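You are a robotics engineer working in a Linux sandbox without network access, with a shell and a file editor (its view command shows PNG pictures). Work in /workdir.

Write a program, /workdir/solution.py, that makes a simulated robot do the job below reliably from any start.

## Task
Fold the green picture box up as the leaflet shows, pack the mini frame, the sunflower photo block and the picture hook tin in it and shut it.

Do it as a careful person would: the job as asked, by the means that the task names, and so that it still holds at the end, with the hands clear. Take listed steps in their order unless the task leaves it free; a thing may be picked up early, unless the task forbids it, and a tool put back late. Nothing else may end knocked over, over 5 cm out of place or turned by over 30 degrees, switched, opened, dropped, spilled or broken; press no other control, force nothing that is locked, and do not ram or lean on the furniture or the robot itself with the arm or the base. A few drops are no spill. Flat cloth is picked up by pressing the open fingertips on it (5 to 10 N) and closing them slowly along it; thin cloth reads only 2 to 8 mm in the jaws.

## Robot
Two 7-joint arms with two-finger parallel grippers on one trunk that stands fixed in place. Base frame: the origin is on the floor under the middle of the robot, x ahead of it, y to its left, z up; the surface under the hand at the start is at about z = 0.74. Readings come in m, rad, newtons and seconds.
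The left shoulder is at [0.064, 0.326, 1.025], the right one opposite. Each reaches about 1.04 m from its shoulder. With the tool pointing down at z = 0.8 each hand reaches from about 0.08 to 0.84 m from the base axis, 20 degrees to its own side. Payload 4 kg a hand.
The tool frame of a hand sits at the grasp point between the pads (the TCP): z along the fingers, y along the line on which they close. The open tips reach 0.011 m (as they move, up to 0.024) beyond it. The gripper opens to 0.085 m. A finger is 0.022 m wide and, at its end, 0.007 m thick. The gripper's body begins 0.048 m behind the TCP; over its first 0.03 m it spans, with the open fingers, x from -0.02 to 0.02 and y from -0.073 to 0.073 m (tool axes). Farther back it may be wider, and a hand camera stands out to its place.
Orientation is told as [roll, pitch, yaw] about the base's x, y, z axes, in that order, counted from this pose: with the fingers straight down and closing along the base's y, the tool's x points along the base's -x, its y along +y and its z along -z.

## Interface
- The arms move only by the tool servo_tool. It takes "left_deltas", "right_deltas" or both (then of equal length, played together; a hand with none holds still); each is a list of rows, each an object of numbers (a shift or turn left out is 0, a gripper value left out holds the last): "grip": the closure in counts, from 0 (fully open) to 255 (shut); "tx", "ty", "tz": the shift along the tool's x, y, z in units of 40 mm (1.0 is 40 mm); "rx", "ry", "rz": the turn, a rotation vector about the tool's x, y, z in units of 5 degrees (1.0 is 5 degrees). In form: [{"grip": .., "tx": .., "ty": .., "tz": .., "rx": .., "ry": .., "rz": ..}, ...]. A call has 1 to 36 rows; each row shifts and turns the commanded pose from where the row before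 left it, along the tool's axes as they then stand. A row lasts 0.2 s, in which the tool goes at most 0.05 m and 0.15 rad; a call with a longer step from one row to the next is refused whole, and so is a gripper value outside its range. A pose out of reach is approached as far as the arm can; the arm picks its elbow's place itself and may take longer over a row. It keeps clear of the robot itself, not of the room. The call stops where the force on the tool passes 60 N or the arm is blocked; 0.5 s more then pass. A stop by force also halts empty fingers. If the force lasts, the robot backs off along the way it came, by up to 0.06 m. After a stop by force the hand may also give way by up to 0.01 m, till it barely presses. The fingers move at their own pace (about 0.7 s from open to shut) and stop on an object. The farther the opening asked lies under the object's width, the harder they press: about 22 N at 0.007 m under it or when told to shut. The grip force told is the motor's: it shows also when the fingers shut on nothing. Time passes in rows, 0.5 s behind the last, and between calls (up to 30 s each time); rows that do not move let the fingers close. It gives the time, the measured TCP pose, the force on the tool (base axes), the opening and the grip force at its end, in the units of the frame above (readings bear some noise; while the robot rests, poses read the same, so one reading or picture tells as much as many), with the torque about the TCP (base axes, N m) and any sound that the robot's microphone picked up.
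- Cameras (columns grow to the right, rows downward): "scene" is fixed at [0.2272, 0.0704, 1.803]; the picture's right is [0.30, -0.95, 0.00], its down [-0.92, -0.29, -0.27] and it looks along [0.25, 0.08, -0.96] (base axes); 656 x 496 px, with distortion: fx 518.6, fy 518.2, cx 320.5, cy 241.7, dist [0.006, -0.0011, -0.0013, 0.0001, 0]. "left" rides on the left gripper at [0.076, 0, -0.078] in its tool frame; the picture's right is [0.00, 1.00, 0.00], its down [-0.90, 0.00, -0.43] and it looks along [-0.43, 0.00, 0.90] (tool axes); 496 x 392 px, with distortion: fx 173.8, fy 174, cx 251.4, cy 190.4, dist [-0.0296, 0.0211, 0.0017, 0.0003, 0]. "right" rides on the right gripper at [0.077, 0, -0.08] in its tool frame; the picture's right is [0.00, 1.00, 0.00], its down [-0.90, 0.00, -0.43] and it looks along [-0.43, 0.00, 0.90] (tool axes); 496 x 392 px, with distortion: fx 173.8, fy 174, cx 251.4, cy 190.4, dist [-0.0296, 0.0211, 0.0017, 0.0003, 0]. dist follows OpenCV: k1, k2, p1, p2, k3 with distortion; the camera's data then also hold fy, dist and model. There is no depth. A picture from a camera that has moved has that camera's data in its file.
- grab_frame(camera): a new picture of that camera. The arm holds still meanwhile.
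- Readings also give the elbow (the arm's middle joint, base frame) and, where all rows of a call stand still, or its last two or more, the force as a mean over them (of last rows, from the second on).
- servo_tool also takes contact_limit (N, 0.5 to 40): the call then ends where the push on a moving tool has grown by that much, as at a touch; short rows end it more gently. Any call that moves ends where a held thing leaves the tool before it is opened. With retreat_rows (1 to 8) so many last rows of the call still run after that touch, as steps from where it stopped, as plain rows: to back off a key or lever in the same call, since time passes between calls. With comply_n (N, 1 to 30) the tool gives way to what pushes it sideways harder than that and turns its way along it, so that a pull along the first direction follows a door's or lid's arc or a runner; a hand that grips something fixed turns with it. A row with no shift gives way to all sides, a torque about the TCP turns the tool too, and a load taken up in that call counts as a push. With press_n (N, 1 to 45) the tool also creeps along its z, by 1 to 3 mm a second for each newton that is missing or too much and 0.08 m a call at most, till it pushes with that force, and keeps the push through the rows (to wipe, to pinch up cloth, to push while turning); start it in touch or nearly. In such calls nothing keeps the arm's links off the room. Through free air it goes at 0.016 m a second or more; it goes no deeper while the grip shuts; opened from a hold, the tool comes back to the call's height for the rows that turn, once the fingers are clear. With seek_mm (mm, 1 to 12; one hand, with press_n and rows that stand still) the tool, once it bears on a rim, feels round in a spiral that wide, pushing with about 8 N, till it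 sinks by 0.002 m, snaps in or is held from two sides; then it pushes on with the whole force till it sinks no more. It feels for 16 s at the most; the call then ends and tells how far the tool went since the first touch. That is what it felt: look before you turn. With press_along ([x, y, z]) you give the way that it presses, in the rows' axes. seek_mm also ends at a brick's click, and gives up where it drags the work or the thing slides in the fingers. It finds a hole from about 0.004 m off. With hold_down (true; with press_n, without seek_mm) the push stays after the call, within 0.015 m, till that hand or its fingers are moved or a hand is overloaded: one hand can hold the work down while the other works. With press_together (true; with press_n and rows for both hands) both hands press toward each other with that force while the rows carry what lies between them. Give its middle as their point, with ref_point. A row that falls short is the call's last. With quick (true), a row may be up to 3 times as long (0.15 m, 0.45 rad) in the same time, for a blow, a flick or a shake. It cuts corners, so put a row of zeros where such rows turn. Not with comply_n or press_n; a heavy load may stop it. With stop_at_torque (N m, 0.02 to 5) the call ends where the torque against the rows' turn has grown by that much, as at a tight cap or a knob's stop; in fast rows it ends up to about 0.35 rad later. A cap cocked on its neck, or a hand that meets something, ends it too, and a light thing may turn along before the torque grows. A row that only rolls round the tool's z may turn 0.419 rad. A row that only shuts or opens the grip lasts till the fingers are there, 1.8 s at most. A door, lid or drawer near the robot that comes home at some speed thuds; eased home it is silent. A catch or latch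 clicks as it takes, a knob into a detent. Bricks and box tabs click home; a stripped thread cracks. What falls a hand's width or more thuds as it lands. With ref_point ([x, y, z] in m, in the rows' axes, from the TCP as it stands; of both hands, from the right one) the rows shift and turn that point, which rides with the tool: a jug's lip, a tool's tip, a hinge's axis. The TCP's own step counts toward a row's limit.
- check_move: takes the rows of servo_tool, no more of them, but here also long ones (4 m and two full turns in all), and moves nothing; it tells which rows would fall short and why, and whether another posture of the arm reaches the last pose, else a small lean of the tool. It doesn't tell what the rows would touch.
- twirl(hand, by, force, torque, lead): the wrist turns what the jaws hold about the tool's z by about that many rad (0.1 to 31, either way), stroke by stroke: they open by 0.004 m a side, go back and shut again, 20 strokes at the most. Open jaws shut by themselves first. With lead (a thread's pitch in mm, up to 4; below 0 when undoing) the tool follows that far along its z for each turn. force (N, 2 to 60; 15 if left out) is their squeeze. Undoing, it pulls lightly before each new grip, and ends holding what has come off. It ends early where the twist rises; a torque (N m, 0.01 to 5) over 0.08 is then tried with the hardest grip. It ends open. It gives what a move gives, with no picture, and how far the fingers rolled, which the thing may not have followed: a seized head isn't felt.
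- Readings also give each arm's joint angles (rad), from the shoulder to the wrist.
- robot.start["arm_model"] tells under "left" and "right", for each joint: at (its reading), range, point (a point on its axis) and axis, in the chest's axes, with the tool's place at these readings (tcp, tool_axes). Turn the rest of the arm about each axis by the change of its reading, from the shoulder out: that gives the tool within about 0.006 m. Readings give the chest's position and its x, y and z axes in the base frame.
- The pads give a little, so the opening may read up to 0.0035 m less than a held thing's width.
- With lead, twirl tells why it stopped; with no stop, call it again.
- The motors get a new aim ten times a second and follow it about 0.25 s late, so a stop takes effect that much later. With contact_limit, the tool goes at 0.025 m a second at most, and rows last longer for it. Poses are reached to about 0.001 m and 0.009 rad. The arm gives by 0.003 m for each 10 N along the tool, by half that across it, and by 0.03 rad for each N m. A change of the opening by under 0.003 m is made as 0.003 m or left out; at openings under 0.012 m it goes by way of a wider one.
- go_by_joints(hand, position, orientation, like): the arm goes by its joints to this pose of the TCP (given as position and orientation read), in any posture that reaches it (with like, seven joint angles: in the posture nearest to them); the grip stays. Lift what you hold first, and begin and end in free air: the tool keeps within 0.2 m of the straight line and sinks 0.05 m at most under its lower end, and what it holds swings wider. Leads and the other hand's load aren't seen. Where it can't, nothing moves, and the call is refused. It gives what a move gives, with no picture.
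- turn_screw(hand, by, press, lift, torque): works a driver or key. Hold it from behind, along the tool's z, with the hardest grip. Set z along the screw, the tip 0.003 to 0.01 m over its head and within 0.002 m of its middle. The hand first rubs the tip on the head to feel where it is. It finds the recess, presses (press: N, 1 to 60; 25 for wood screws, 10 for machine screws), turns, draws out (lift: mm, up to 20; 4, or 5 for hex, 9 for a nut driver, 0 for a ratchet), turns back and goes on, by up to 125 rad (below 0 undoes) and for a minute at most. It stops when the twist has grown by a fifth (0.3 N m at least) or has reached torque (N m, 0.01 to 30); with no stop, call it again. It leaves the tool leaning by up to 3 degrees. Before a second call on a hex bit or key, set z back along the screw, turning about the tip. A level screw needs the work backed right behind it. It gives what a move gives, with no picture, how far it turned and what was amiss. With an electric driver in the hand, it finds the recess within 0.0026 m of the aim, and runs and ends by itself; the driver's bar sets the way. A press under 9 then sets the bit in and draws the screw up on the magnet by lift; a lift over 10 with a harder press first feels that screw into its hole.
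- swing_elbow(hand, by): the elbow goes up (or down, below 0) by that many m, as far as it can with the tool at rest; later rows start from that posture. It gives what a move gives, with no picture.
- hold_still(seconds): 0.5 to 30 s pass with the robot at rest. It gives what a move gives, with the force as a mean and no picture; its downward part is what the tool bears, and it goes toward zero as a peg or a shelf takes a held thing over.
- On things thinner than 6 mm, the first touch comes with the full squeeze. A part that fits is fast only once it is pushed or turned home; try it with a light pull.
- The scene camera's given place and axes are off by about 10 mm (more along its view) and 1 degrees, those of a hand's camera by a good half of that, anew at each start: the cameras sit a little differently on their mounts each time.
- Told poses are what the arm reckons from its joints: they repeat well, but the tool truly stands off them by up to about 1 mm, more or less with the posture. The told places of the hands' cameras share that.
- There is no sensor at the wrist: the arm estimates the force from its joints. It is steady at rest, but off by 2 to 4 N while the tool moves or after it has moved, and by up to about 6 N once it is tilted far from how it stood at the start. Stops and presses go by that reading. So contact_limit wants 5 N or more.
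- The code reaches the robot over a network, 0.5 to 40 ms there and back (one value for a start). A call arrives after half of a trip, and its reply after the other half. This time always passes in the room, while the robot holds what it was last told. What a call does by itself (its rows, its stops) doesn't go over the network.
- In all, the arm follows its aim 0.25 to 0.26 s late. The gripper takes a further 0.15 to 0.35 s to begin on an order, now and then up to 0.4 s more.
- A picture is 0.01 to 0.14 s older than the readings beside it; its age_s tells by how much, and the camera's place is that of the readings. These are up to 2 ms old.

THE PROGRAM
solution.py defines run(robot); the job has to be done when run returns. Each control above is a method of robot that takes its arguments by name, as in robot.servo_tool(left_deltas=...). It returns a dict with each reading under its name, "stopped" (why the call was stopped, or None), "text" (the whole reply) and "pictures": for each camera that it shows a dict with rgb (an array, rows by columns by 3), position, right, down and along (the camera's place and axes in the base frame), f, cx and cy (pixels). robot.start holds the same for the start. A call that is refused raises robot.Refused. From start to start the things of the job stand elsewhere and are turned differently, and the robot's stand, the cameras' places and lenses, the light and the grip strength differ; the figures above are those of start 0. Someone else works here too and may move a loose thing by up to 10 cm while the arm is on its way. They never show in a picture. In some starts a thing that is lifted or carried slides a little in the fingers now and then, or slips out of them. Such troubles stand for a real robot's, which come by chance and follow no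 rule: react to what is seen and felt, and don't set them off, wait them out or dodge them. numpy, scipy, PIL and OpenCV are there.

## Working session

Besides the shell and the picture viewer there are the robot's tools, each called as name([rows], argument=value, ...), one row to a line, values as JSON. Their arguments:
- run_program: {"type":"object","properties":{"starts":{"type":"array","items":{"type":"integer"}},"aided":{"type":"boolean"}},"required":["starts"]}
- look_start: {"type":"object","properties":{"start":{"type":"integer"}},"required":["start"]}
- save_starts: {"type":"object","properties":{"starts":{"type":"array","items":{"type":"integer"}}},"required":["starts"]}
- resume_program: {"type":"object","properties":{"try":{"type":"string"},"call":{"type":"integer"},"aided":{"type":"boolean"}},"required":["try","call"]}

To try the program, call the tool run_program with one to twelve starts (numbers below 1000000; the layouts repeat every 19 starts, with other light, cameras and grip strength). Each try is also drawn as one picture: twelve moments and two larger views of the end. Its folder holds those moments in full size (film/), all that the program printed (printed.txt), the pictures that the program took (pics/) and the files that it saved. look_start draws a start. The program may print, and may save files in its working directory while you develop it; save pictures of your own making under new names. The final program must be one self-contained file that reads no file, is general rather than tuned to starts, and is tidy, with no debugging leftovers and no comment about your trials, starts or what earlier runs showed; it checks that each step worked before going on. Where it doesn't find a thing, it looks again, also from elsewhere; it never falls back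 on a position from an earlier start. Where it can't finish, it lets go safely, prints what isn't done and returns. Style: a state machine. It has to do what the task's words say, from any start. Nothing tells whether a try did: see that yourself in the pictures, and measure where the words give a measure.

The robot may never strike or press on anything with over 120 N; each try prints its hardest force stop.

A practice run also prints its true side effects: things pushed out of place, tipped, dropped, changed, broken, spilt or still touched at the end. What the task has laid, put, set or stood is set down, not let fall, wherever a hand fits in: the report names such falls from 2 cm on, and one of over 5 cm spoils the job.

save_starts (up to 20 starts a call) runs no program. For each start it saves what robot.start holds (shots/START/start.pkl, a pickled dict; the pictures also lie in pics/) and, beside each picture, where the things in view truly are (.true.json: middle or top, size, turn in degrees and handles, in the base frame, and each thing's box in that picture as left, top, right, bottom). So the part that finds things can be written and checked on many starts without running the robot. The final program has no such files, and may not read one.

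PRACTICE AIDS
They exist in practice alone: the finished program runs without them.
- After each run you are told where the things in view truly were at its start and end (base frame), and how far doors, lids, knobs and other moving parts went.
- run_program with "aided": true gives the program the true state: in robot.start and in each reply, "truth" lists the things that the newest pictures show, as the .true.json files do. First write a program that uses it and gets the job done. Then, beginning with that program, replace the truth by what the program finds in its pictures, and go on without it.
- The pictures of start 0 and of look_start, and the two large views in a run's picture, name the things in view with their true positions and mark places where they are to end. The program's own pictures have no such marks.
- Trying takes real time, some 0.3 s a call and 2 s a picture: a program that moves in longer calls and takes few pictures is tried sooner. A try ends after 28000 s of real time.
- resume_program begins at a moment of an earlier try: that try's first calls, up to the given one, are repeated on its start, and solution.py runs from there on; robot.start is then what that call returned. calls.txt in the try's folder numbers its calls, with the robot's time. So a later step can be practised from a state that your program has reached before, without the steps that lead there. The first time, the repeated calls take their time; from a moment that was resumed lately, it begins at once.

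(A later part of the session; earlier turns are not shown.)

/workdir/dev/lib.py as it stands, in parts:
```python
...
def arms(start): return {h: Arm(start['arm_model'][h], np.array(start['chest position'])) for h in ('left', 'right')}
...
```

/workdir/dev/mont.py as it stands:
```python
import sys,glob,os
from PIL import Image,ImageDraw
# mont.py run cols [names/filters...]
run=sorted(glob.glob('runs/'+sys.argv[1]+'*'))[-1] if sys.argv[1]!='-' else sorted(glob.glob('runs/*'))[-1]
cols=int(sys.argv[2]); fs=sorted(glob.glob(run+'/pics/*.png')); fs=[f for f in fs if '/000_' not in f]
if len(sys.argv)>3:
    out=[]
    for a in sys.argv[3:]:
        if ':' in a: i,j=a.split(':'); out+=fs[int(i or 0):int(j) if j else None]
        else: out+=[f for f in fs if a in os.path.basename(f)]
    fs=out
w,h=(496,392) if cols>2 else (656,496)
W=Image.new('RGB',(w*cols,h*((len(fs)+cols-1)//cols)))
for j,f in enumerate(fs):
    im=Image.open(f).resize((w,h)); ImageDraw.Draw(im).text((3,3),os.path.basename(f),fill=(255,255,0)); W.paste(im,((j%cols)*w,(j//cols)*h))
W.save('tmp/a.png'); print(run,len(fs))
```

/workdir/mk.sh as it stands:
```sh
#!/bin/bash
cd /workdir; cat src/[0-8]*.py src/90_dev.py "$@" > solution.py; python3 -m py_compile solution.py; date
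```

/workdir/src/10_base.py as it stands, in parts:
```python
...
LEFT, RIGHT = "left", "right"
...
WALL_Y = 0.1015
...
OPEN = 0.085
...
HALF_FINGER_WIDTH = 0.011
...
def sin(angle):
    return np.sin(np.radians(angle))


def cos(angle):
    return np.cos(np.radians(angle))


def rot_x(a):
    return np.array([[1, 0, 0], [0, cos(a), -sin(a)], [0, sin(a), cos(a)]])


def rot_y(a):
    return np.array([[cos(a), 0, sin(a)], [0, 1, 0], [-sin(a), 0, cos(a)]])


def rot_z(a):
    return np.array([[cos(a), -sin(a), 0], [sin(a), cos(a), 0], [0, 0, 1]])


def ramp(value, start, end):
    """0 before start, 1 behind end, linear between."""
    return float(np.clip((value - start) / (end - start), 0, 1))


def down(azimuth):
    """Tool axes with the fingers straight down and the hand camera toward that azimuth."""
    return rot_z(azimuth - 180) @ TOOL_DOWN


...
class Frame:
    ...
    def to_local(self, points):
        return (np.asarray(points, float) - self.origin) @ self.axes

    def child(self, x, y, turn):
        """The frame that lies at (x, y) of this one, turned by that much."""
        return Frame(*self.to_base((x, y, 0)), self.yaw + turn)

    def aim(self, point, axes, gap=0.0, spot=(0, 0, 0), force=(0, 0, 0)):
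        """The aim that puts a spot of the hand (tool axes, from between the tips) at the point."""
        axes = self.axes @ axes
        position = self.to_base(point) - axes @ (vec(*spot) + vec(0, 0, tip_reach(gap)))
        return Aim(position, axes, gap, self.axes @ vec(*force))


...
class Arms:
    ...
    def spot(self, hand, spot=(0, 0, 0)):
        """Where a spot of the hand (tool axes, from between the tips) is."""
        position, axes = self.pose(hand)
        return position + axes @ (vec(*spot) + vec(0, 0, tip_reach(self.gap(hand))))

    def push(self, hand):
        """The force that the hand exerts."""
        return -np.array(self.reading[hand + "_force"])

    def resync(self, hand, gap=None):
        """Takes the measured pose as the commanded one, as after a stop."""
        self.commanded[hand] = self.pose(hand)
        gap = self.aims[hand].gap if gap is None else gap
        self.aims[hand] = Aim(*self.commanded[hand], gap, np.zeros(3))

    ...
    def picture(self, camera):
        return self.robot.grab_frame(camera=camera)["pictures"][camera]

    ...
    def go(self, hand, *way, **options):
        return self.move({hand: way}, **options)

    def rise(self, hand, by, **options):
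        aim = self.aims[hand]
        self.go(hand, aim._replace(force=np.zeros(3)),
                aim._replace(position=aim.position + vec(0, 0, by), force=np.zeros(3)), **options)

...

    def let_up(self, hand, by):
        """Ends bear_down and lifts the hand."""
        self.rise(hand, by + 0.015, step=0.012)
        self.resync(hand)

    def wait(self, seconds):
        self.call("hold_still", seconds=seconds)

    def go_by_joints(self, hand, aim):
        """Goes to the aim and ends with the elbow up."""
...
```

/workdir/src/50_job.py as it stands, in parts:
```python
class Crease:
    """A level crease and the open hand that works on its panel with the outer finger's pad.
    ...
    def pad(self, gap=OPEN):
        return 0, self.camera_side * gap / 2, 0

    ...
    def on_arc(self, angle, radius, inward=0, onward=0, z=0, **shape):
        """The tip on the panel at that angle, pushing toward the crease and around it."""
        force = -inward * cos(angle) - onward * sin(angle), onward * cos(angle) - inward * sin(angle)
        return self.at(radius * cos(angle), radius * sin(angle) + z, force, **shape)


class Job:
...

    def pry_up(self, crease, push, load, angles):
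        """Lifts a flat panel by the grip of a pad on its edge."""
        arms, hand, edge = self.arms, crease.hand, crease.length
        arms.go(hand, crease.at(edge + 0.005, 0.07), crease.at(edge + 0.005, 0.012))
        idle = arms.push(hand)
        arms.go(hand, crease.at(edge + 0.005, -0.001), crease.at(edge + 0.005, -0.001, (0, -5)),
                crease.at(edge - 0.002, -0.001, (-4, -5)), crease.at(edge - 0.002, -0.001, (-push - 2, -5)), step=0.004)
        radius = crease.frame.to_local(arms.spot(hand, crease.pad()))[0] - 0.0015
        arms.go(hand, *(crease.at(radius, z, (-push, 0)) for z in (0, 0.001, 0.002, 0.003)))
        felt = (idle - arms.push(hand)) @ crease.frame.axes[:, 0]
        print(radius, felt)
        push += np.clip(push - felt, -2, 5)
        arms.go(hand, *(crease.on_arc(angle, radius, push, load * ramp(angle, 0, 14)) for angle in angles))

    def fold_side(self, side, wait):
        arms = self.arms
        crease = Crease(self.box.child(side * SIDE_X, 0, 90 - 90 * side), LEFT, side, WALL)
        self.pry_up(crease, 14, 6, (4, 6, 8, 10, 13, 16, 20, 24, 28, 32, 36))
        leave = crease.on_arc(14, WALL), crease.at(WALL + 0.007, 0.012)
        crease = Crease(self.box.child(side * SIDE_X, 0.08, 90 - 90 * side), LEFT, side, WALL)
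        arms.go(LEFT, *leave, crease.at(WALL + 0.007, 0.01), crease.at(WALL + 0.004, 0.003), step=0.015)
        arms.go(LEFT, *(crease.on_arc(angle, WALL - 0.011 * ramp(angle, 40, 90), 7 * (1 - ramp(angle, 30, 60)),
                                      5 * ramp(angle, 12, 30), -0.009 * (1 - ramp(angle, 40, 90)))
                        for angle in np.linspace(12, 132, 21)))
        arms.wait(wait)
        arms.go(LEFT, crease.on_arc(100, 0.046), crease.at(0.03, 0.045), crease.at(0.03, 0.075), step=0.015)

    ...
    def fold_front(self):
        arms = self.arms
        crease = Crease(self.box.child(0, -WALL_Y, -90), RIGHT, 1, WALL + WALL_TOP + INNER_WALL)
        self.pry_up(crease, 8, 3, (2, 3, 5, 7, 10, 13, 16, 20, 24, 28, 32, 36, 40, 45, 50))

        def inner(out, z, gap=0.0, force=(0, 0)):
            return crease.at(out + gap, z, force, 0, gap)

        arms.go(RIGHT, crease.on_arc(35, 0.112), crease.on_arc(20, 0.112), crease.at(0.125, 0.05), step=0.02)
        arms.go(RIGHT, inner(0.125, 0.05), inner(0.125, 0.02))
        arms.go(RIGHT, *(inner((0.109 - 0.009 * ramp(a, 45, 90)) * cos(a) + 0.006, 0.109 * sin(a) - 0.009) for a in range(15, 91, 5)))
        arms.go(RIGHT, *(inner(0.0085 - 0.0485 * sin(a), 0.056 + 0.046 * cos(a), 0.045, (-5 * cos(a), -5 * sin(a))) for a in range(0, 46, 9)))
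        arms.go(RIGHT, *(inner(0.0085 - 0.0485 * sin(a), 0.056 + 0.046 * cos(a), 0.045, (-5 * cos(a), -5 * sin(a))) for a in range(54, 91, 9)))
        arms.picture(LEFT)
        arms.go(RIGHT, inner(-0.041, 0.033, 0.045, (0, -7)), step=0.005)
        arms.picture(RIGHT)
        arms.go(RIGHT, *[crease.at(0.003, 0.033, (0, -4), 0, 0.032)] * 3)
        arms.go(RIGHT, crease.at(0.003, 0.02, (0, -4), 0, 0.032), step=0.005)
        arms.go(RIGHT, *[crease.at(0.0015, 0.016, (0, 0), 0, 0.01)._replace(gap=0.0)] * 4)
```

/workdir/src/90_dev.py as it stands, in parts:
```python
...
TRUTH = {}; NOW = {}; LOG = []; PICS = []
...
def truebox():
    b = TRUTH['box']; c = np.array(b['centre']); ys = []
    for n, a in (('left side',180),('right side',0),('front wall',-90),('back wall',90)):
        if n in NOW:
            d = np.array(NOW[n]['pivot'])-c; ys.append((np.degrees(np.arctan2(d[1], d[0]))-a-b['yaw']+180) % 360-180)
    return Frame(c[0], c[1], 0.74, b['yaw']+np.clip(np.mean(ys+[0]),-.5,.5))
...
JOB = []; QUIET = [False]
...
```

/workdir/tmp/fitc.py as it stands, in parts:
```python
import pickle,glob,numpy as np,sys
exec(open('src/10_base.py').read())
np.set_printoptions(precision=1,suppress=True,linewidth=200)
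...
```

resume_program(try="018_start0", call=34, aided=true)

```text
start 0: the program ran to its end; ended at 213 s after 31 calls; force stops 0; side effects: picture box is still touched; picture: runs/019_start0/film.png
truly, at the start (base frame, m): green picture box middle [0.552, 0.218, 0.741], turned -10.0 degrees; mini frame middle [0.479, -0.131, 0.748], turned -62.0 degrees; green picture box inside top [0.553, 0.22, 0.743], turned -10.0 degrees; sunflower photo block middle [0.664, -0.159, 0.748], turned -14.0 degrees; picture hook tin middle [0.409, -0.04, 0.748], turned -66.0 degrees; green picture box left side middle [0.431, 0.24, 0.741], turned to 0.0 degrees (shut 90.0, open 0.0); green picture box left back ear middle [0.454, 0.366, 0.741], turned to 0.0 degrees (shut 90.0, open 0.0); green picture box back wall middle [0.575, 0.344, 0.741], turned to -0.0 degrees (shut 90.0, open 0.0); green picture box left front ear middle [0.408, 0.115, 0.741], turned to -0.0 degrees (shut 90.0, open 0.0); green picture box front wall middle [0.529, 0.092, 0.741], turned to -0.0 degrees (shut 90.0, open 0.0); green picture box wall top middle [0.524, 0.062, 0.741], turned to -0.0 degrees (shut 90.0, open 0.0); green picture box right side middle [0.673, 0.196, 0.741], turned to 0.0 degrees (shut 90.0, open 0.0); green picture box left lid wing middle [0.487, 0.489, 0.741], turned to 0.0 degrees (shut 90.0, open 0.0); green picture box inner wall middle [0.518, 0.033, 0.741], turned to 0.0 degrees (shut 90.0, open 0.0); green picture box right back ear middle [0.696, 0.321, 0.741], turned to 0.0 degrees (shut 90.0, open 0.0); green picture box lid middle [0.598, 0.465, 0.741], turned to 0.0 degrees (shut 90.0, open 0.0)
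truly, at the end (base frame, m): green picture box middle [0.545, 0.206, 0.741], turned -10.0 degrees; mini frame middle [0.479, -0.131, 0.748], turned -62.0 degrees; green picture box inside top [0.546, 0.208, 0.743], turned -10.0 degrees; sunflower photo block middle [0.664, -0.159, 0.748], turned -14.0 degrees; picture hook tin middle [0.409, -0.04, 0.748], turned -66.0 degrees; green picture box front wall middle [0.523, 0.08, 0.742], turned to 1.0 degrees (shut 90.0, open 0.0); green picture box wall top middle [0.518, 0.05, 0.742], turned to -0.7 degrees (shut 90.0, open 0.0); green picture box left front ear middle [0.452, 0.115, 0.774], turned to 75.7 degrees (shut 90.0, open 0.0); green picture box right front ear middle [0.601, 0.089, 0.774], turned to 76.6 degrees (shut 90.0, open 0.0); green picture box back wall middle [0.568, 0.332, 0.741], turned to 0.1 degrees (shut 90.0, open 0.0); green picture box inner wall middle [0.512, 0.021, 0.742], turned to -0.9 degrees (shut 90.0, open 0.0); green picture box left back ear middle [0.489, 0.324, 0.774], turned to 73.0 degrees (shut 90.0, open 0.0); green picture box right back ear middle [0.639, 0.299, 0.774], turned to 70.8 degrees (shut 90.0, open 0.0); green picture box left side middle [0.444, 0.224, 0.767], turned to 75.4 degrees (shut 90.0, open 0.0); green picture box right side middle [0.647, 0.188, 0.767], turned to 75.6 degrees (shut 90.0, open 0.0); green picture box lid middle [0.589, 0.453, 0.742], turned to -0.1 degrees (shut 90.0, open 0.0)
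truly, parts that move: green picture box left side turns from 90 (shut) to 0 (open) degrees: 0 at the start, 0 to 131.2 on the way, 75.4 at the end; green picture box left back ear turns from 90 (shut) to 0 (open) degrees: 0 at the start, 0 to 124.7 on the way, 73 at the end; green picture box back wall turns from 90 (shut) to 0 (open) degrees: -0 at the start, -0 to 0.1 on the way, 0.1 at the end; green picture box left front ear turns from 90 (shut) to 0 (open) degrees: -0 at the start, -0 to 133.4 on the way, 75.7 at the end; green picture box front wall turns from 90 (shut) to 0 (open) degrees: -0 at the start, -0 to 1.3 on the way, 1 at the end; green picture box wall top turns from 90 (shut) to 0 (open) degrees: -0 at the start, -0.7 to 1 on the way, -0.7 at the end; green picture box right side turns from 90 (shut) to 0 (open) degrees: 0 at the start, 0 to 131.7 on the way, 75.6 at the end; green picture box left lid wing turns from 90 (shut) to 0 (open) degrees: 0 at the start, 0 to 0 on the way, 0 at the end
RB=71 |r 24.7,-132.6,74.7 F-2,1,-0 g85.0
11 181s fold_ear:371 box=0.546,0.206,0.741,-10,0 Ls=76 Rs=76 LF=133 RF=77 LB=73 RB=71 |r -24.7,-83.6,26.7 F-2,1,-1 g85.0
12 185s wait:285 box=0.546,0.206,0.741,-10,0 Ls=76 Rs=76 LF=133 RF=77 LB=73 RB=71
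13 187s fold_ear:373 box=0.546,0.206,0.741,-10,0 Ls=75 Rs=76 LF=76 RF=77 LB=73 RB=71 |r -24.0,-132.4,74.6 F-1,-1,1 g85.0
14 191s pry_up:338 box=0.545,0.206,0.741,-10,0 Ls=75 Rs=76 LF=76 RF=77 LB=73 RB=71 |r 1.4,-175.3,14.6 F-1,-0,-1 g85.0
15 193s pry_up:340 box=0.545,0.206,0.741,-10,0 Ls=75 Rs=76 LF=76 RF=77 LB=73 RB=71 |r 1.5,-170.1,1.4 F-2,10,-3 g85.4
16 194s pry_up:343 box=0.545,0.206,0.741,-10,0 Ls=75 Rs=76 LF=76 RF=77 LB=73 RB=71 fw=1 wt=1 |r 1.3,-169.8,6.1 F-3,8,1 g85.4
0.10973336874004401 8.57847374109042
17 198s pry_up:347 box=0.545,0.206,0.741,-10,0 Ls=75 Rs=76 LF=76 RF=77 LB=73 RB=71 fw=1 |r -0.7,-124.9,86.0 F-0,0,-1 g85.0
18 199s fold_front:383 box=0.545,0.206,0.741,-10,0 Ls=75 Rs=76 LF=76 RF=77 LB=73 RB=71 fw=1 |r 0.8,-183.9,52.7 F-0,-1,-1 g85.0
19 200s fold_front:384 box=0.545,0.206,0.741,-10,0 Ls=75 Rs=76 LF=76 RF=77 LB=73 RB=71 fw=1 |r 1.0,-225.9,20.7 F-1,-1,-1 g6.2
20 204s fold_front:385 box=0.545,0.206,0.741,-10,0 Ls=75 Rs=76 LF=76 RF=77 LB=73 RB=71 fw=1 |r 1.4,-107.6,99.9 F-0,1,0 g0.0
21 206s fold_front:386 box=0.545,0.206,0.741,-10,0 Ls=75 Rs=76 LF=76 RF=77 LB=73 RB=71 fw=1 |r -0.2,-96.8,86.5 F-0,0,-1 g45.6
22 207s fold_front:387 box=0.545,0.206,0.741,-10,0 Ls=75 Rs=76 LF=76 RF=77 LB=73 RB=71 fw=1 |r -0.1,-84.9,52.2 F-0,-0,-1 g45.6
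23 pic left fold_front:388 box=0.545,0.206,0.741,-10,0 Ls=75 Rs=76 LF=76 RF=77 LB=73 RB=71 fw=1
24 210s fold_front:389 box=0.545,0.206,0.741,-10,0 Ls=75 Rs=76 LF=76 RF=77 LB=73 RB=71 fw=1 |r -0.8,-85.0,27.7 F-0,0,-0 g45.6
25 pic right fold_front:390 box=0.545,0.206,0.741,-10,0 Ls=75 Rs=76 LF=76 RF=77 LB=73 RB=71 fw=1
26 211s fold_front:391 box=0.545,0.206,0.741,-10,0 Ls=75 Rs=76 LF=76 RF=77 LB=73 RB=71 fw=1 |r -0.8,-88.9,31.0 F-0,-1,-1 g32.4
27 212s fold_front:392 box=0.545,0.206,0.741,-10,0 Ls=75 Rs=76 LF=76 RF=77 LB=73 RB=71 fw=1 |r -0.8,-89.6,17.6 F-2,-0,0 g32.4
28 213s fold_front:393 box=0.545,0.206,0.741,-10,0 Ls=75 Rs=76 LF=76 RF=77 LB=73 RB=71 fw=1 |r 0.4,-97.6,17.3 F0,-0,0 g0.0
29 pic left experiment:457 box=0.545,0.206,0.741,-10,0 Ls=75 Rs=76 LF=76 RF=77 LB=73 RB=71 fw=1
30 pic right experiment:457 box=0.545,0.206,0.741,-10,0 Ls=75 Rs=76 LF=76 RF=77 LB=73 RB=71 fw=1
31 pic scene experiment:457 box=0.545,0.206,0.741,-10,0 Ls=75 Rs=76 LF=76 RF=77 LB=73 RB=71 fw=1
```

```bash
cd /workdir && head -10 runs/019_start0/printed.txt | cut -c1-170; cat > dev/x.py <<'EOF'
def experiment(robot):
    j = Job(robot); JOB.append(j); arms = j.arms; j.box = box = truebox()
    hand = RIGHT
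    crease = Crease(box.child(0, -WALL_Y, -90), RIGHT, 1, 0.112); edge = 0.112; fr = crease.frame
    A = (HALF_FINGER_WIDTH, OPEN/2, 0); B = (-HALF_FINGER_WIDTH, OPEN/2, 0)
    def rep(tag=''):
        pa, pb = (fr.to_local(arms.spot(hand, s))*1000 for s in (A,B)); F = fr.axes.T@arms.push(hand)
        f,t,i = (TRUTH[n]['now'] for n in ('front wall','wall top','inner wall'))
        print(f"{tag}({pa[0]:.1f},{pb[0]:.1f};{pa[2]:.1f},{pb[2]:.1f}|{53*sin(f)+7*sin(f+t)+52*sin(f+t+i):.1f} {f:.0f},{t:.0f},{i:.0f}|{-F[0]:.0f},{F[2]:.0f})", end=' ')
    QUIET[0] = True
    def start(push=7, h=0.008):
        arms.go(hand, crease.at(edge + 0.005, 0.07), crease.at(edge + 0.005, 0.012))
        arms.go(hand, crease.at(edge + 0.005, -0.001), crease.at(edge + 0.005, -0.001, (0, -5)),
                crease.at(edge - 0.002, -0.001, (-4, -5)), crease.at(edge - 0.002, -0.001, (-push - 2, -5)), step=0.004); rep('push')
        r = fr.to_local(arms.spot(hand, crease.pad()))[0] - 0.0015
        arms.go(hand, crease.at(r, 0, (-push, 0)), crease.at(r, h, (-push, 0)), step=0.002); rep('up')
        return r
    N = 7
    r = start()
    arms.go(hand, crease.at(r, 0.008, (-N,0), 20), turn=5); rep('pitch')
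    for y in (0.012,-0.005,0.012):
        arms.go(hand, fr.aim((r-0.001,y,0.008), rot_y(20)@down(90), OPEN, crease.pad(), (-N,0,0)), step=0.005); rep('slide')
    arms.go(hand, crease.at(edge+0.008, 0.012)); print()
    r = start()
    def at(spot, y, z, yaw, roll): return fr.aim((r,y,z), rot_x(roll)@rot_z(yaw)@rot_y(3)@down(90), OPEN, spot, (-N,0,0))
    arms.go(hand, at(A, 0.011, 0.008, 6, 0), turn=3); rep('yaw')
    arms.go(hand, at(A, 0.011, 0.008, 6, 15), turn=4); rep('roll')
    arms.go(hand, at(A, 0.011, 0.008, -1, 15), turn=4); rep('back')
    arms.go(hand, crease.at(edge+0.008, 0.014)); print()
    r = start()
    arms.go(hand, at(A, 0.011, 0.008, 0, 15), turn=4); rep('roll only')
    arms.go(hand, crease.at(edge+0.008, 0.014)); print()
    r = start(h=0.012)
    arms.go(hand, crease.at(r, 0.012, (-N,0), 45), turn=6); rep('pitch45')
    arms.go(hand, crease.at(r-0.004, 0.012, (-N,0), 45), turn=6); rep('in')
    arms.go(hand, crease.at(edge+0.008, 0.014, pitch=45), crease.at(edge+0.008, 0.014)); print()
    r = start(10)
    for a in (8,12,16,20,24,28,32,40):
        arms.go(hand, crease.on_arc(a, r, 10, 3*ramp(a,0,25)), step=0.004); rep()
    print()
EOF
./mk.sh dev/x.py
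```

```text
1 153s let_up:281 box=0.546,0.206,0.741,-10,0 Ls=76 Rs=77 LB=73 RB=71 |r -27.2,-26.2,9.0 F-2,0,0 g85.0
2 156s experiment:451 box=0.546,0.206,0.741,-10,0 Ls=76 LB=73 RB=71 |r 0.9,-122.4,96.5 F-2,-0,0 g85.0
3 162s experiment:452 box=0.546,0.206,0.741,-10,0 Ls=76 Rs=77 LB=73 RB=71 |l 1.5,37.6,85.9 F2,1,-0 g85.0
4 163s hold:332 box=0.546,0.206,0.741,-10,0 Ls=76 Rs=77 LB=73 RB=71 |l 0.6,36.3,17.2 F2,-0,1 g85.0
5 165s bear_down:271 box=0.546,0.206,0.741,-10,0 Ls=76 Rs=77 LB=73 RB=71 |l 0.3,37.2,7.5 F-1,2,-13 g85.4
6 165s bear_down:275 box=0.546,0.206,0.741,-10,0 Ls=76 Rs=77 LB=73 RB=71 |l 0.2,37.1,7.4 F-1,-1,-15 g85.4
7 166s bear_down:276 box=0.546,0.206,0.741,-10,0 Ls=76 Rs=77 LB=73 RB=71 |l -1.8,36.7,6.9 F-3,-2,-28 g86.6
8 170s fold_ear:371 box=0.546,0.206,0.741,-10,0 Ls=76 Rs=78 RF=134 LB=73 RB=71 |r 24.5,-83.0,27.5 F-1,-1,0 g85.0
9 175s wait:285 box=0.546,0.206,0.741,-10,0 Ls=76 Rs=77 RF=134 LB=73 RB=71
10 177s fold_ear:373 box=0.546,0.206,0.741,-10,0 Ls=76 Rs=76 RF=77 LB=73 RB=71 |r 24.7,-132.6,74.7 F-2,1,-0 g85.0
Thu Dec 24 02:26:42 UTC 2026
```

resume_program(try="019_start0", call=47, aided=true)

```text
start 0: the program ran to its end; ended at 242 s after 37 calls; force stops 0; side effects: picture box is still touched; picture box inner is still touched; picture: runs/020_start0/film.png
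truly, at the start (base frame, m): green picture box middle [0.552, 0.218, 0.741], turned -10.0 degrees; mini frame middle [0.479, -0.131, 0.748], turned -62.0 degrees; green picture box inside top [0.553, 0.22, 0.743], turned -10.0 degrees; sunflower photo block middle [0.664, -0.159, 0.748], turned -14.0 degrees; picture hook tin middle [0.409, -0.04, 0.748], turned -66.0 degrees; green picture box left side middle [0.431, 0.24, 0.741], turned to 0.0 degrees (shut 90.0, open 0.0); green picture box left back ear middle [0.454, 0.366, 0.741], turned to 0.0 degrees (shut 90.0, open 0.0); green picture box back wall middle [0.575, 0.344, 0.741], turned to -0.0 degrees (shut 90.0, open 0.0); green picture box left front ear middle [0.408, 0.115, 0.741], turned to -0.0 degrees (shut 90.0, open 0.0); green picture box front wall middle [0.529, 0.092, 0.741], turned to -0.0 degrees (shut 90.0, open 0.0); green picture box wall top middle [0.524, 0.062, 0.741], turned to -0.0 degrees (shut 90.0, open 0.0); green picture box right side middle [0.673, 0.196, 0.741], turned to 0.0 degrees (shut 90.0, open 0.0); green picture box left lid wing middle [0.487, 0.489, 0.741], turned to 0.0 degrees (shut 90.0, open 0.0); green picture box inner wall middle [0.518, 0.033, 0.741], turned to 0.0 degrees (shut 90.0, open 0.0); green picture box right back ear middle [0.696, 0.321, 0.741], turned to 0.0 degrees (shut 90.0, open 0.0); green picture box lid middle [0.598, 0.465, 0.741], turned to 0.0 degrees (shut 90.0, open 0.0)
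truly, at the end (base frame, m): green picture box middle [0.546, 0.207, 0.741], turned -10.0 degrees; mini frame middle [0.479, -0.131, 0.748], turned -62.0 degrees; green picture box inside top [0.546, 0.209, 0.743], turned -10.0 degrees; sunflower photo block middle [0.664, -0.159, 0.748], turned -14.0 degrees; picture hook tin middle [0.409, -0.04, 0.748], turned -66.0 degrees; green picture box inner wall middle [0.517, 0.042, 0.793], turned to 13.0 degrees (shut 90.0, open 0.0); green picture box wall top middle [0.52, 0.059, 0.769], turned to 14.1 degrees (shut 90.0, open 0.0); green picture box front wall middle [0.525, 0.084, 0.754], turned to 28.6 degrees (shut 90.0, open 0.0); green picture box back wall middle [0.568, 0.334, 0.741], turned to 0.1 degrees (shut 90.0, open 0.0); green picture box left front ear middle [0.453, 0.116, 0.774], turned to 75.6 degrees (shut 90.0, open 0.0); green picture box right front ear middle [0.602, 0.091, 0.774], turned to 76.5 degrees (shut 90.0, open 0.0); green picture box left back ear middle [0.489, 0.325, 0.774], turned to 73.0 degrees (shut 90.0, open 0.0); green picture box right back ear middle [0.64, 0.3, 0.774], turned to 70.8 degrees (shut 90.0, open 0.0); green picture box left side middle [0.444, 0.225, 0.767], turned to 75.4 degrees (shut 90.0, open 0.0); green picture box right side middle [0.648, 0.19, 0.767], turned to 75.6 degrees (shut 90.0, open 0.0); green picture box lid middle [0.589, 0.455, 0.742], turned to -0.1 degrees (shut 90.0, open 0.0)
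truly, parts that move: green picture box left side turns from 90 (shut) to 0 (open) degrees: 0 at the start, 0 to 76.5 on the way, 75.4 at the end; green picture box left back ear turns from 90 (shut) to 0 (open) degrees: 0 at the start, 0 to 73.1 on the way, 73 at the end; green picture box back wall turns from 90 (shut) to 0 (open) degrees: -0 at the start, -0 to 0.1 on the way, 0.1 at the end; green picture box left front ear turns from 90 (shut) to 0 (open) degrees: -0 at the start, -0 to 133.4 on the way, 75.6 at the end; green picture box front wall turns from 90 (shut) to 0 (open) degrees: -0 at the start, -0 to 28.6 on the way, 28.6 at the end; green picture box wall top turns from 90 (shut) to 0 (open) degrees: -0 at the start, -0 to 14.1 on the way, 14.1 at the end; green picture box right side turns from 90 (shut) to 0 (open) degrees: 0 at the start, 0 to 77.6 on the way, 75.6 at the end; green picture box left lid wing turns from 90 (shut) to 0 (open) degrees: 0 at the start, 0 to 0 on the way, 0 at the end
push(111.3,111.2;0.1,0.1|-0.0 -0,-0,-0|8,-4) up(110.8,110.7;8.5,8.6|8.7 2,2,2|7,0) pitch(109.9,109.9;9.2,9.3|9.2 2,2,2|6,1) slide(104.2,104.2;10.2,10.3|3.9 1,1,1|1,1) slide(104.2,104.2;10.5,10.6|3.9 1,1,1|-0,-1) slide(103.7,103.7;10.5,10.6|3.9 1,1,1|0,0) 
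push(110.1,110.0;-0.0,0.0|3.9 1,1,1|6,-2) up(109.9,109.8;8.8,8.8|12.7 4,3,2|6,0) yaw(109.3,111.5;8.3,8.4|12.6 4,3,2|6,-0) roll(109.2,111.3;8.9,3.3|12.9 3,4,3|6,-1) back(109.6,109.1;8.8,3.2|12.9 3,4,3|7,0) 
push(110.3,110.2;-0.2,-0.2|2.6 0,1,1|7,-4) up(109.5,109.4;7.8,7.9|10.9 4,2,2|8,0) roll only(109.7,109.6;8.5,3.0|10.7 3,2,2|8,0) 
push(110.1,110.0;-0.2,-0.2|3.0 0,1,1|6,-4) up(108.9,108.8;12.1,12.2|15.6 5,4,3|8,-0) pitch45(102.8,102.8;14.3,14.2|20.4 7,4,3|-1,2) in(101.2,101.1;14.1,14.1|21.6 8,4,3|2,2) 
push(110.0,109.9;-0.3,-0.2|1.7 -0,1,1|10,-4) up(109.4,109.3;8.8,8.9|10.7 3,3,2|10,-0) (108.2,108.1;15.4,15.5|17.7 4,6,5|11,-1) (105.9,105.8;24.1,24.2|26.5 6,8,8|9,-2) (103.1,103.0;31.4,31.5|33.9 8,11,10|9,-2) (100.7,100.6;38.6,38.7|41.2 11,12,11|7,-0) (97.0,96.9;44.8,44.9|47.5 13,13,12|7,-1) (93.2,93.1;52.1,52.2|54.5 16,14,13|7,-2) (89.4,89.3;58.2,58.3|60.8 20,14,13|6,-2) (80.2,80.2;70.4,70.4|73.1 29,14,13|5,-2)
```

```bash
cd /workdir && python3 - <<'EOF'
s=open('src/10_base.py').read()
i=s.index('    def let_up'); k=s.index('    def wait')
s=s[:i]+'''    def let_up(self, hand, by):
        """Ends bear_down, backing off the way it pressed, and lifts the hand."""
        aim = self.aims[hand]
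        excess = np.linalg.norm(self.push(hand)) * 1.3 / np.linalg.norm(aim.force)
        self.go(hand, aim._replace(force=aim.force * (1 - excess)))
        self.resync(hand)
        self.rise(hand, by)

'''+s[k:]
open('src/10_base.py','w').write(s)
s=open('src/50_job.py').read()
i=s.index('    def pry_up'); k=s.index('    def fold_side')
s=s[:i]+'''    def catch_edge(self, crease, push):
        """Slides a fingertip over the table against the panel's edge. Tells the edge's radius."""
        arms, hand, edge = self.arms, crease.hand, crease.length
        arms.go(hand, crease.at(edge + 0.005, -0.001), crease.at(edge + 0.005, -0.001, (0, -5)),
                crease.at(edge - 0.002, -0.001, (-4, -5)), crease.at(edge - 0.002, -0.001, (-push - 2, -5)), step=0.004)
        return crease.frame.to_local(arms.spot(hand, crease.pad()))[0] - 0.0015

    def pry_up(self, crease, push, load, angles):
        """Lifts a flat panel by the grip of a pad on its edge."""
        arms, hand, edge = self.arms, crease.hand, crease.length
        arms.go(hand, crease.at(edge + 0.005, 0.07), crease.at(edge + 0.005, 0.012))
        idle = arms.push(hand)
        radius = self.catch_edge(crease, push)
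        arms.go(hand, *(crease.at(radius, z, (-push, 0)) for z in (0, 0.001, 0.002, 0.003)))
        felt = (idle - arms.push(hand)) @ crease.frame.axes[:, 0]
        push += np.clip(push - felt, -2, 5)
        arms.go(hand, *(crease.on_arc(angle, radius, push, load * ramp(angle, 0, 14)) for angle in angles))

'''+s[k:]
s=s.replace('''        self.pry_up(crease, 8, 3, (2, 3, 5, 7, 10, 13, 16, 20, 24, 28, 32, 36, 40, 45, 50))
''','''        clear = crease.length + 0.005
        arms.go(RIGHT, crease.at(clear, 0.07), crease.at(clear, 0.012))
        radius = self.catch_edge(crease, 7)
        arms.go(RIGHT, *(crease.at(radius, z, (-7, 0)) for z in (0, 0.002, 0.005, 0.01, 0.005)), crease.at(clear, 0.005), step=0.005)
        radius = self.catch_edge(crease, 6)
        arms.go(RIGHT, *(crease.on_arc(a, radius - 0.003 * ramp(a, 5, 25), 6, 2.5 * ramp(a, 0, 25), pitch=3 + 12 * ramp(a, 2, 15))
                         for a in (0, 2, 5, *range(10, 56, 5))))
''')
open('src/50_job.py','w').write(s)
EOF
cat > dev/x.py <<'EOF'
def experiment(robot):
    j = Job(robot); JOB.append(j); a = j.arms; j.box = box = truebox()
    j.fold_front()
    a.picture('left'); a.picture('right'); a.picture('scene')
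EOF
./mk.sh dev/x.py
```

```text
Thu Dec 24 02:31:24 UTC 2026
```

resume_program(try="019_start0", call=47, aided=true)

```text
start 0: the program ran to its end; ended at 215 s after 19 calls; force stops 0; side effects: picture box is still touched; picture: runs/021_start0/film.png
truly, at the start (base frame, m): green picture box middle [0.552, 0.218, 0.741], turned -10.0 degrees; mini frame middle [0.479, -0.131, 0.748], turned -62.0 degrees; green picture box inside top [0.553, 0.22, 0.743], turned -10.0 degrees; sunflower photo block middle [0.664, -0.159, 0.748], turned -14.0 degrees; picture hook tin middle [0.409, -0.04, 0.748], turned -66.0 degrees; green picture box left side middle [0.431, 0.24, 0.741], turned to 0.0 degrees (shut 90.0, open 0.0); green picture box left back ear middle [0.454, 0.366, 0.741], turned to 0.0 degrees (shut 90.0, open 0.0); green picture box back wall middle [0.575, 0.344, 0.741], turned to -0.0 degrees (shut 90.0, open 0.0); green picture box left front ear middle [0.408, 0.115, 0.741], turned to -0.0 degrees (shut 90.0, open 0.0); green picture box front wall middle [0.529, 0.092, 0.741], turned to -0.0 degrees (shut 90.0, open 0.0); green picture box wall top middle [0.524, 0.062, 0.741], turned to -0.0 degrees (shut 90.0, open 0.0); green picture box right side middle [0.673, 0.196, 0.741], turned to 0.0 degrees (shut 90.0, open 0.0); green picture box left lid wing middle [0.487, 0.489, 0.741], turned to 0.0 degrees (shut 90.0, open 0.0); green picture box inner wall middle [0.518, 0.033, 0.741], turned to 0.0 degrees (shut 90.0, open 0.0); green picture box right back ear middle [0.696, 0.321, 0.741], turned to 0.0 degrees (shut 90.0, open 0.0); green picture box lid middle [0.598, 0.465, 0.741], turned to 0.0 degrees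 (shut 90.0, open 0.0)
truly, at the end (base frame, m): green picture box middle [0.545, 0.206, 0.741], turned -10.0 degrees; mini frame middle [0.479, -0.131, 0.748], turned -62.0 degrees; green picture box inside top [0.546, 0.208, 0.743], turned -10.0 degrees; sunflower photo block middle [0.664, -0.159, 0.748], turned -14.0 degrees; picture hook tin middle [0.409, -0.04, 0.748], turned -66.0 degrees; green picture box front wall middle [0.523, 0.081, 0.75], turned to 17.6 degrees (shut 90.0, open 0.0); green picture box wall top middle [0.518, 0.053, 0.759], turned to 4.6 degrees (shut 90.0, open 0.0); green picture box left front ear middle [0.453, 0.115, 0.774], turned to 75.7 degrees (shut 90.0, open 0.0); green picture box right front ear middle [0.601, 0.089, 0.774], turned to 76.6 degrees (shut 90.0, open 0.0); green picture box inner wall middle [0.514, 0.026, 0.77], turned to -1.0 degrees (shut 90.0, open 0.0); green picture box back wall middle [0.568, 0.332, 0.741], turned to 0.1 degrees (shut 90.0, open 0.0); green picture box left back ear middle [0.489, 0.325, 0.774], turned to 73.0 degrees (shut 90.0, open 0.0); green picture box right back ear middle [0.639, 0.299, 0.774], turned to 70.8 degrees (shut 90.0, open 0.0); green picture box left side middle [0.444, 0.224, 0.767], turned to 75.4 degrees (shut 90.0, open 0.0); green picture box right side middle [0.647, 0.188, 0.767], turned to 75.6 degrees (shut 90.0, open 0.0); green picture box lid middle [0.589, 0.453, 0.742], turned to -0.1 degrees (shut 90.0, open 0.0)
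truly, parts that move: green picture box left side turns from 90 (shut) to 0 (open) degrees: 0 at the start, 0 to 75.4 on the way, 75.4 at the end; green picture box left back ear turns from 90 (shut) to 0 (open) degrees: 0 at the start, 0 to 73 on the way, 73 at the end; green picture box back wall turns from 90 (shut) to 0 (open) degrees: -0 at the start, -0 to 0.1 on the way, 0.1 at the end; green picture box left front ear turns from 90 (shut) to 0 (open) degrees: -0 at the start, -0 to 75.7 on the way, 75.7 at the end; green picture box front wall turns from 90 (shut) to 0 (open) degrees: -0 at the start, -0 to 48 on the way, 17.6 at the end; green picture box wall top turns from 90 (shut) to 0 (open) degrees: -0 at the start, -1.5 to 10.1 on the way, 4.6 at the end; green picture box right side turns from 90 (shut) to 0 (open) degrees: 0 at the start, 0 to 75.6 on the way, 75.6 at the end; green picture box left lid wing turns from 90 (shut) to 0 (open) degrees: 0 at the start, 0 to 0 on the way, 0 at the end
1 191s fold_front:386 box=0.545,0.206,0.741,-10,0 Ls=75 Rs=76 LF=76 RF=77 LB=73 RB=71 |r 0.7,-175.3,14.2 F-1,-0,-1 g85.0
2 193s catch_edge:341 box=0.545,0.206,0.741,-10,0 Ls=75 Rs=76 LF=76 RF=77 LB=73 RB=71 |r 0.4,-170.1,1.6 F-2,8,-4 g85.4
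3 195s fold_front:388 box=0.545,0.206,0.741,-10,0 Ls=75 Rs=76 LF=76 RF=77 LB=73 RB=71 wt=1 iw=1 |r 0.2,-175.6,7.4 F-0,-0,1 g85.0
4 197s catch_edge:341 box=0.545,0.206,0.741,-10,0 Ls=75 Rs=76 LF=76 RF=77 LB=73 RB=71 wt=1 iw=1 |r 0.3,-169.6,1.4 F-3,7,-4 g85.4
5 200s fold_front:390 box=0.545,0.206,0.741,-10,0 Ls=75 Rs=76 LF=76 RF=77 LB=73 RB=71 fw=48 wt=10 iw=9 |r -0.8,-119.2,97.4 F-2,2,-0 g85.0
6 202s fold_front:396 box=0.545,0.206,0.741,-10,0 Ls=75 Rs=76 LF=76 RF=77 LB=73 RB=71 fw=20 wt=1 iw=1 |r 0.8,-183.8,52.2 F-0,-0,0 g85.0
7 203s fold_front:397 box=0.545,0.206,0.741,-10,0 Ls=75 Rs=76 LF=76 RF=77 LB=73 RB=71 fw=14 wt=-2 iw=-1 |r 0.8,-226.0,20.8 F-3,-1,-1 g2.3
8 207s fold_front:398 box=0.546,0.206,0.741,-10,0 Ls=75 Rs=76 LF=76 RF=77 LB=73 RB=71 fw=18 wt=5 iw=-1 |r -0.4,-107.1,99.9 F-1,-1,-1 g0.0
9 208s fold_front:399 box=0.546,0.206,0.741,-10,0 Ls=75 Rs=76 LF=76 RF=77 LB=73 RB=71 fw=18 wt=5 iw=-1 |r -2.0,-96.4,86.5 F-1,-1,-2 g45.6
10 210s fold_front:400 box=0.546,0.206,0.741,-10,0 Ls=75 Rs=76 LF=76 RF=77 LB=73 RB=71 fw=18 wt=5 iw=-1 |r -0.8,-84.7,51.9 F-1,-1,-1 g45.6
11 pic left fold_front:401 box=0.546,0.206,0.741,-10,0 Ls=75 Rs=76 LF=76 RF=77 LB=73 RB=71 fw=18 wt=5 iw=-1
12 212s fold_front:402 box=0.545,0.206,0.741,-10,0 Ls=75 Rs=76 LF=76 RF=77 LB=73 RB=71 fw=18 wt=5 iw=-1 |r -0.6,-85.3,27.4 F-1,-0,0 g45.6
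13 pic right fold_front:403 box=0.545,0.206,0.741,-10,0 Ls=75 Rs=76 LF=76 RF=77 LB=73 RB=71 fw=18 wt=5 iw=-1
14 213s fold_front:404 box=0.545,0.206,0.741,-10,0 Ls=75 Rs=76 LF=76 RF=77 LB=73 RB=71 fw=18 wt=5 iw=-1 |r 0.0,-89.1,30.1 F-1,-0,-1 g32.4
15 214s fold_front:405 box=0.545,0.206,0.741,-10,0 Ls=75 Rs=76 LF=76 RF=77 LB=73 RB=71 fw=18 wt=5 iw=-1 |r -0.0,-89.3,16.7 F-1,-0,-1 g32.4
16 215s fold_front:406 box=0.545,0.206,0.741,-10,0 Ls=75 Rs=76 LF=76 RF=77 LB=73 RB=71 fw=18 wt=5 iw=-1 |r 0.7,-97.3,16.9 F-1,-0,0 g0.0
17 pic left experiment:465 box=0.545,0.206,0.741,-10,0 Ls=75 Rs=76 LF=76 RF=77 LB=73 RB=71 fw=18 wt=5 iw=-1
18 pic right experiment:465 box=0.545,0.206,0.741,-10,0 Ls=75 Rs=76 LF=76 RF=77 LB=73 RB=71 fw=18 wt=5 iw=-1
19 pic scene experiment:465 box=0.545,0.206,0.741,-10,0 Ls=75 Rs=76 LF=76 RF=77 LB=73 RB=71 fw=18 wt=5 iw=-1
```

```bash
cd /workdir && python3 - <<'EOF'
s=open('src/50_job.py').read()
i=s.index('        arms.go(RIGHT, *(crease.on_arc(a, radius - 0.003'); k=s.index('        arms.picture(LEFT)')
s=s[:i]+'''        arms.go(RIGHT, *(crease.on_arc(a, radius - 0.003 * ramp(a, 5, 25) - 0.004 * ramp(a, 50, 80), 6, 2.5 * ramp(a, 0, 25),
                                       pitch=3 + 17 * ramp(a, 2, 20)) for a in (0, 2, 5, *range(10, 99, 8))))
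        arms.wait(3)

        def inner(out, z, pitch=0, force=(0, 0), gap=0.045):
            return crease.at(out + gap * cos(pitch), z - gap * sin(pitch), force, pitch, gap)

        arms.go(RIGHT, crease.on_arc(75, 0.106, pitch=20), crease.on_arc(48, 0.108, pitch=20), inner(0.1, 0.13, 25, gap=OPEN), inner(0.1, 0.075, 25))
        arms.go(RIGHT, *(inner(0.102 * cos(a) + 0.008, 0.102 * sin(a), 25) for a in range(45, 91, 9)))
        for part in (range(9, 46, 9), range(54, 91, 9)):
            arms.go(RIGHT, *(inner(0.0085 - 0.0485 * sin(a), 0.056 + 0.046 * cos(a), 25 * (1 - a / 90), (-5 * cos(a), -5 * sin(a))) for a in part))
'''+s[k:]
open('src/50_job.py','w').write(s)
EOF
./mk.sh dev/x.py
```

```text
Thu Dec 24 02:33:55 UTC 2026
```

resume_program(try="019_start0", call=47, aided=true)

```text
start 0: the program ran to its end; ended at 216 s after 14 calls; force stops 0; side effects: picture box is still touched; picture box front is still touched; picture box inner is still touched; picture: runs/022_start0/film.png
truly, at the start (base frame, m): green picture box middle [0.552, 0.218, 0.741], turned -10.0 degrees; mini frame middle [0.479, -0.131, 0.748], turned -62.0 degrees; green picture box inside top [0.553, 0.22, 0.743], turned -10.0 degrees; sunflower photo block middle [0.664, -0.159, 0.748], turned -14.0 degrees; picture hook tin middle [0.409, -0.04, 0.748], turned -66.0 degrees; green picture box left side middle [0.431, 0.24, 0.741], turned to 0.0 degrees (shut 90.0, open 0.0); green picture box left back ear middle [0.454, 0.366, 0.741], turned to 0.0 degrees (shut 90.0, open 0.0); green picture box back wall middle [0.575, 0.344, 0.741], turned to -0.0 degrees (shut 90.0, open 0.0); green picture box left front ear middle [0.408, 0.115,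 0.741], turned to -0.0 degrees (shut 90.0, open 0.0); green picture box front wall middle [0.529, 0.092, 0.741], turned to -0.0 degrees (shut 90.0, open 0.0); green picture box wall top middle [0.524, 0.062, 0.741], turned to -0.0 degrees (shut 90.0, open 0.0); green picture box right side middle [0.673, 0.196, 0.741], turned to 0.0 degrees (shut 90.0, open 0.0); green picture box left lid wing middle [0.487, 0.489, 0.741], turned to 0.0 degrees (shut 90.0, open 0.0); green picture box inner wall middle [0.518, 0.033, 0.741], turned to 0.0 degrees (shut 90.0, open 0.0); green picture box right back ear middle [0.696, 0.321, 0.741], turned to 0.0 degrees (shut 90.0, open 0.0); green picture box lid middle [0.598, 0.465, 0.741], turned to 0.0 degrees (shut 90.0, open 0.0)
truly, at the end (base frame, m): green picture box middle [0.545, 0.206, 0.741], turned -10.0 degrees; mini frame middle [0.479, -0.131, 0.748], turned -62.0 degrees; green picture box inside top [0.546, 0.208, 0.743], turned -10.0 degrees; sunflower photo block middle [0.664, -0.159, 0.748], turned -14.0 degrees; picture hook tin middle [0.409, -0.04, 0.748], turned -66.0 degrees; green picture box wall top middle [0.528, 0.11, 0.797], turned to 43.5 degrees (shut 90.0, open 0.0); green picture box inner wall middle [0.533, 0.136, 0.809], turned to 24.3 degrees (shut 90.0, open 0.0); green picture box front wall middle [0.528, 0.107, 0.768], turned to 91.5 degrees (shut 90.0, open 0.0); green picture box left front ear middle [0.456, 0.129, 0.774], turned to 104.3 degrees (shut 90.0, open 0.0); green picture box right front ear middle [0.603, 0.103, 0.774], turned to 104.0 degrees (shut 90.0, open 0.0); green picture box back wall middle [0.568, 0.332, 0.741], turned to 0.1 degrees (shut 90.0, open 0.0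); green picture box left back ear middle [0.49, 0.324, 0.773], turned to 73.0 degrees (shut 90.0, open 0.0); green picture box right back ear middle [0.638, 0.299, 0.773], turned to 70.8 degrees (shut 90.0, open 0.0); green picture box left side middle [0.445, 0.224, 0.767], turned to 77.3 degrees (shut 90.0, open 0.0); green picture box right side middle [0.646, 0.188, 0.767], turned to 77.5 degrees (shut 90.0, open 0.0); green picture box lid middle [0.589, 0.453, 0.742], turned to -0.1 degrees (shut 90.0, open 0.0)
truly, parts that move: green picture box left side turns from 90 (shut) to 0 (open) degrees: 0 at the start, 0 to 77.5 on the way, 77.3 at the end; green picture box left back ear turns from 90 (shut) to 0 (open) degrees: 0 at the start, 0 to 73 on the way, 73 at the end; green picture box back wall turns from 90 (shut) to 0 (open) degrees: -0 at the start, -0 to 0.1 on the way, 0.1 at the end; green picture box left front ear turns from 90 (shut) to 0 (open) degrees: -0 at the start, -0 to 119.3 on the way, 104.3 at the end; green picture box front wall turns from 90 (shut) to 0 (open) degrees: -0 at the start, -0 to 95.6 on the way, 91.5 at the end; green picture box wall top turns from 90 (shut) to 0 (open) degrees: -0 at the start, -0 to 45 on the way, 43.5 at the end; green picture box right side turns from 90 (shut) to 0 (open) degrees: 0 at the start, 0 to 77.6 on the way, 77.5 at the end; green picture box left lid wing turns from 90 (shut) to 0 (open) degrees: 0 at the start, 0 to 0 on the way, 0 at the end
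1 191s fold_front:386 box=0.545,0.206,0.741,-10,0 Ls=75 Rs=76 LF=76 RF=77 LB=73 RB=71 |r 0.7,-175.3,14.2 F-1,-0,-1 g85.0
2 193s catch_edge:341 box=0.545,0.206,0.741,-10,0 Ls=75 Rs=76 LF=76 RF=77 LB=73 RB=71 |r 0.4,-170.1,1.6 F-2,8,-4 g85.4
3 195s fold_front:388 box=0.545,0.206,0.741,-10,0 Ls=75 Rs=76 LF=76 RF=77 LB=73 RB=71 wt=1 iw=1 |r 0.7,-175.9,6.7 F0,-0,1 g85.0
4 197s catch_edge:341 box=0.545,0.206,0.741,-10,0 Ls=75 Rs=76 LF=76 RF=77 LB=73 RB=71 wt=1 iw=1 |r 0.5,-169.7,1.4 F-3,8,-3 g85.4
5 200s fold_front:390 box=0.545,0.206,0.741,-10,0 Ls=73 Rs=74 LF=93 RF=93 LB=73 RB=71 fw=91 wt=9 iw=7 |r -1.0,-48.0,112.8 F-1,2,-2 g85.0
6 204s wait:288 box=0.545,0.206,0.741,-10,0 Ls=73 Rs=74 LF=94 RF=94 LB=73 RB=71 fw=91 wt=9 iw=7
7 207s fold_front:397 box=0.545,0.206,0.741,-10,0 Ls=73 Rs=74 LF=76 RF=77 LB=73 RB=71 fw=49 wt=1 iw=1 |r 0.6,-220.7,65.1 F-2,-1,-0 g45.2
8 209s fold_front:398 box=0.545,0.206,0.741,-10,0 Ls=73 Rs=73 LF=89 RF=89 LB=73 RB=71 fw=88 wt=4 iw=4 |r 1.4,-128.8,92.2 F-0,2,-0 g45.2
9 210s fold_front:400 box=0.545,0.206,0.741,-10,0 Ls=72 Rs=73 LF=109 RF=110 LB=73 RB=71 fw=96 wt=21 iw=14 |r 0.5,-96.0,85.8 F-1,1,-5 g45.2
10 212s fold_front:400 box=0.545,0.206,0.741,-10,0 Ls=76 Rs=76 LF=119 RF=119 LB=73 RB=71 fw=96 wt=45 iw=26 |r 0.1,-77.2,65.4 F-0,-3,-13 g48.4
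11 pic left fold_front:401 box=0.545,0.206,0.741,-10,0 Ls=76 Rs=76 LF=119 RF=119 LB=73 RB=71 fw=96 wt=45 iw=26
12 215s fold_front:402 box=0.545,0.206,0.741,-10,0 Ls=78 Rs=78 LF=110 RF=110 LB=73 RB=71 fw=93 wt=45 iw=28 |r 0.3,-81.8,34.2 F-1,-0,-6 g55.4
13 pic right fold_front:403 box=0.545,0.206,0.741,-10,0 Ls=78 Rs=78 LF=110 RF=110 LB=73 RB=71 fw=93 wt=45 iw=28
14 216s fold_front:404 box=0.545,0.206,0.741,-10,0 Ls=77 Rs=77 LF=104 RF=104 LB=73 RB=71 fw=91 wt=44 iw=24 |r 0.2,-85.8,41.0 F-1,1,-6 g53.4
   >> stopped in row 3 (right hand): the held thing left the tool; the commanded pose is now the measured one  [0.71, 1.042, -0.131, 0.953, 0.122, 1.143, -0.998]
FAILED stopped in row 3 (right hand): the held thing left the tool; the commanded pose is now the measured one
```

```bash
cd /workdir && python3 dev/mont.py - 2
```

```text
runs/022_start0 2
```

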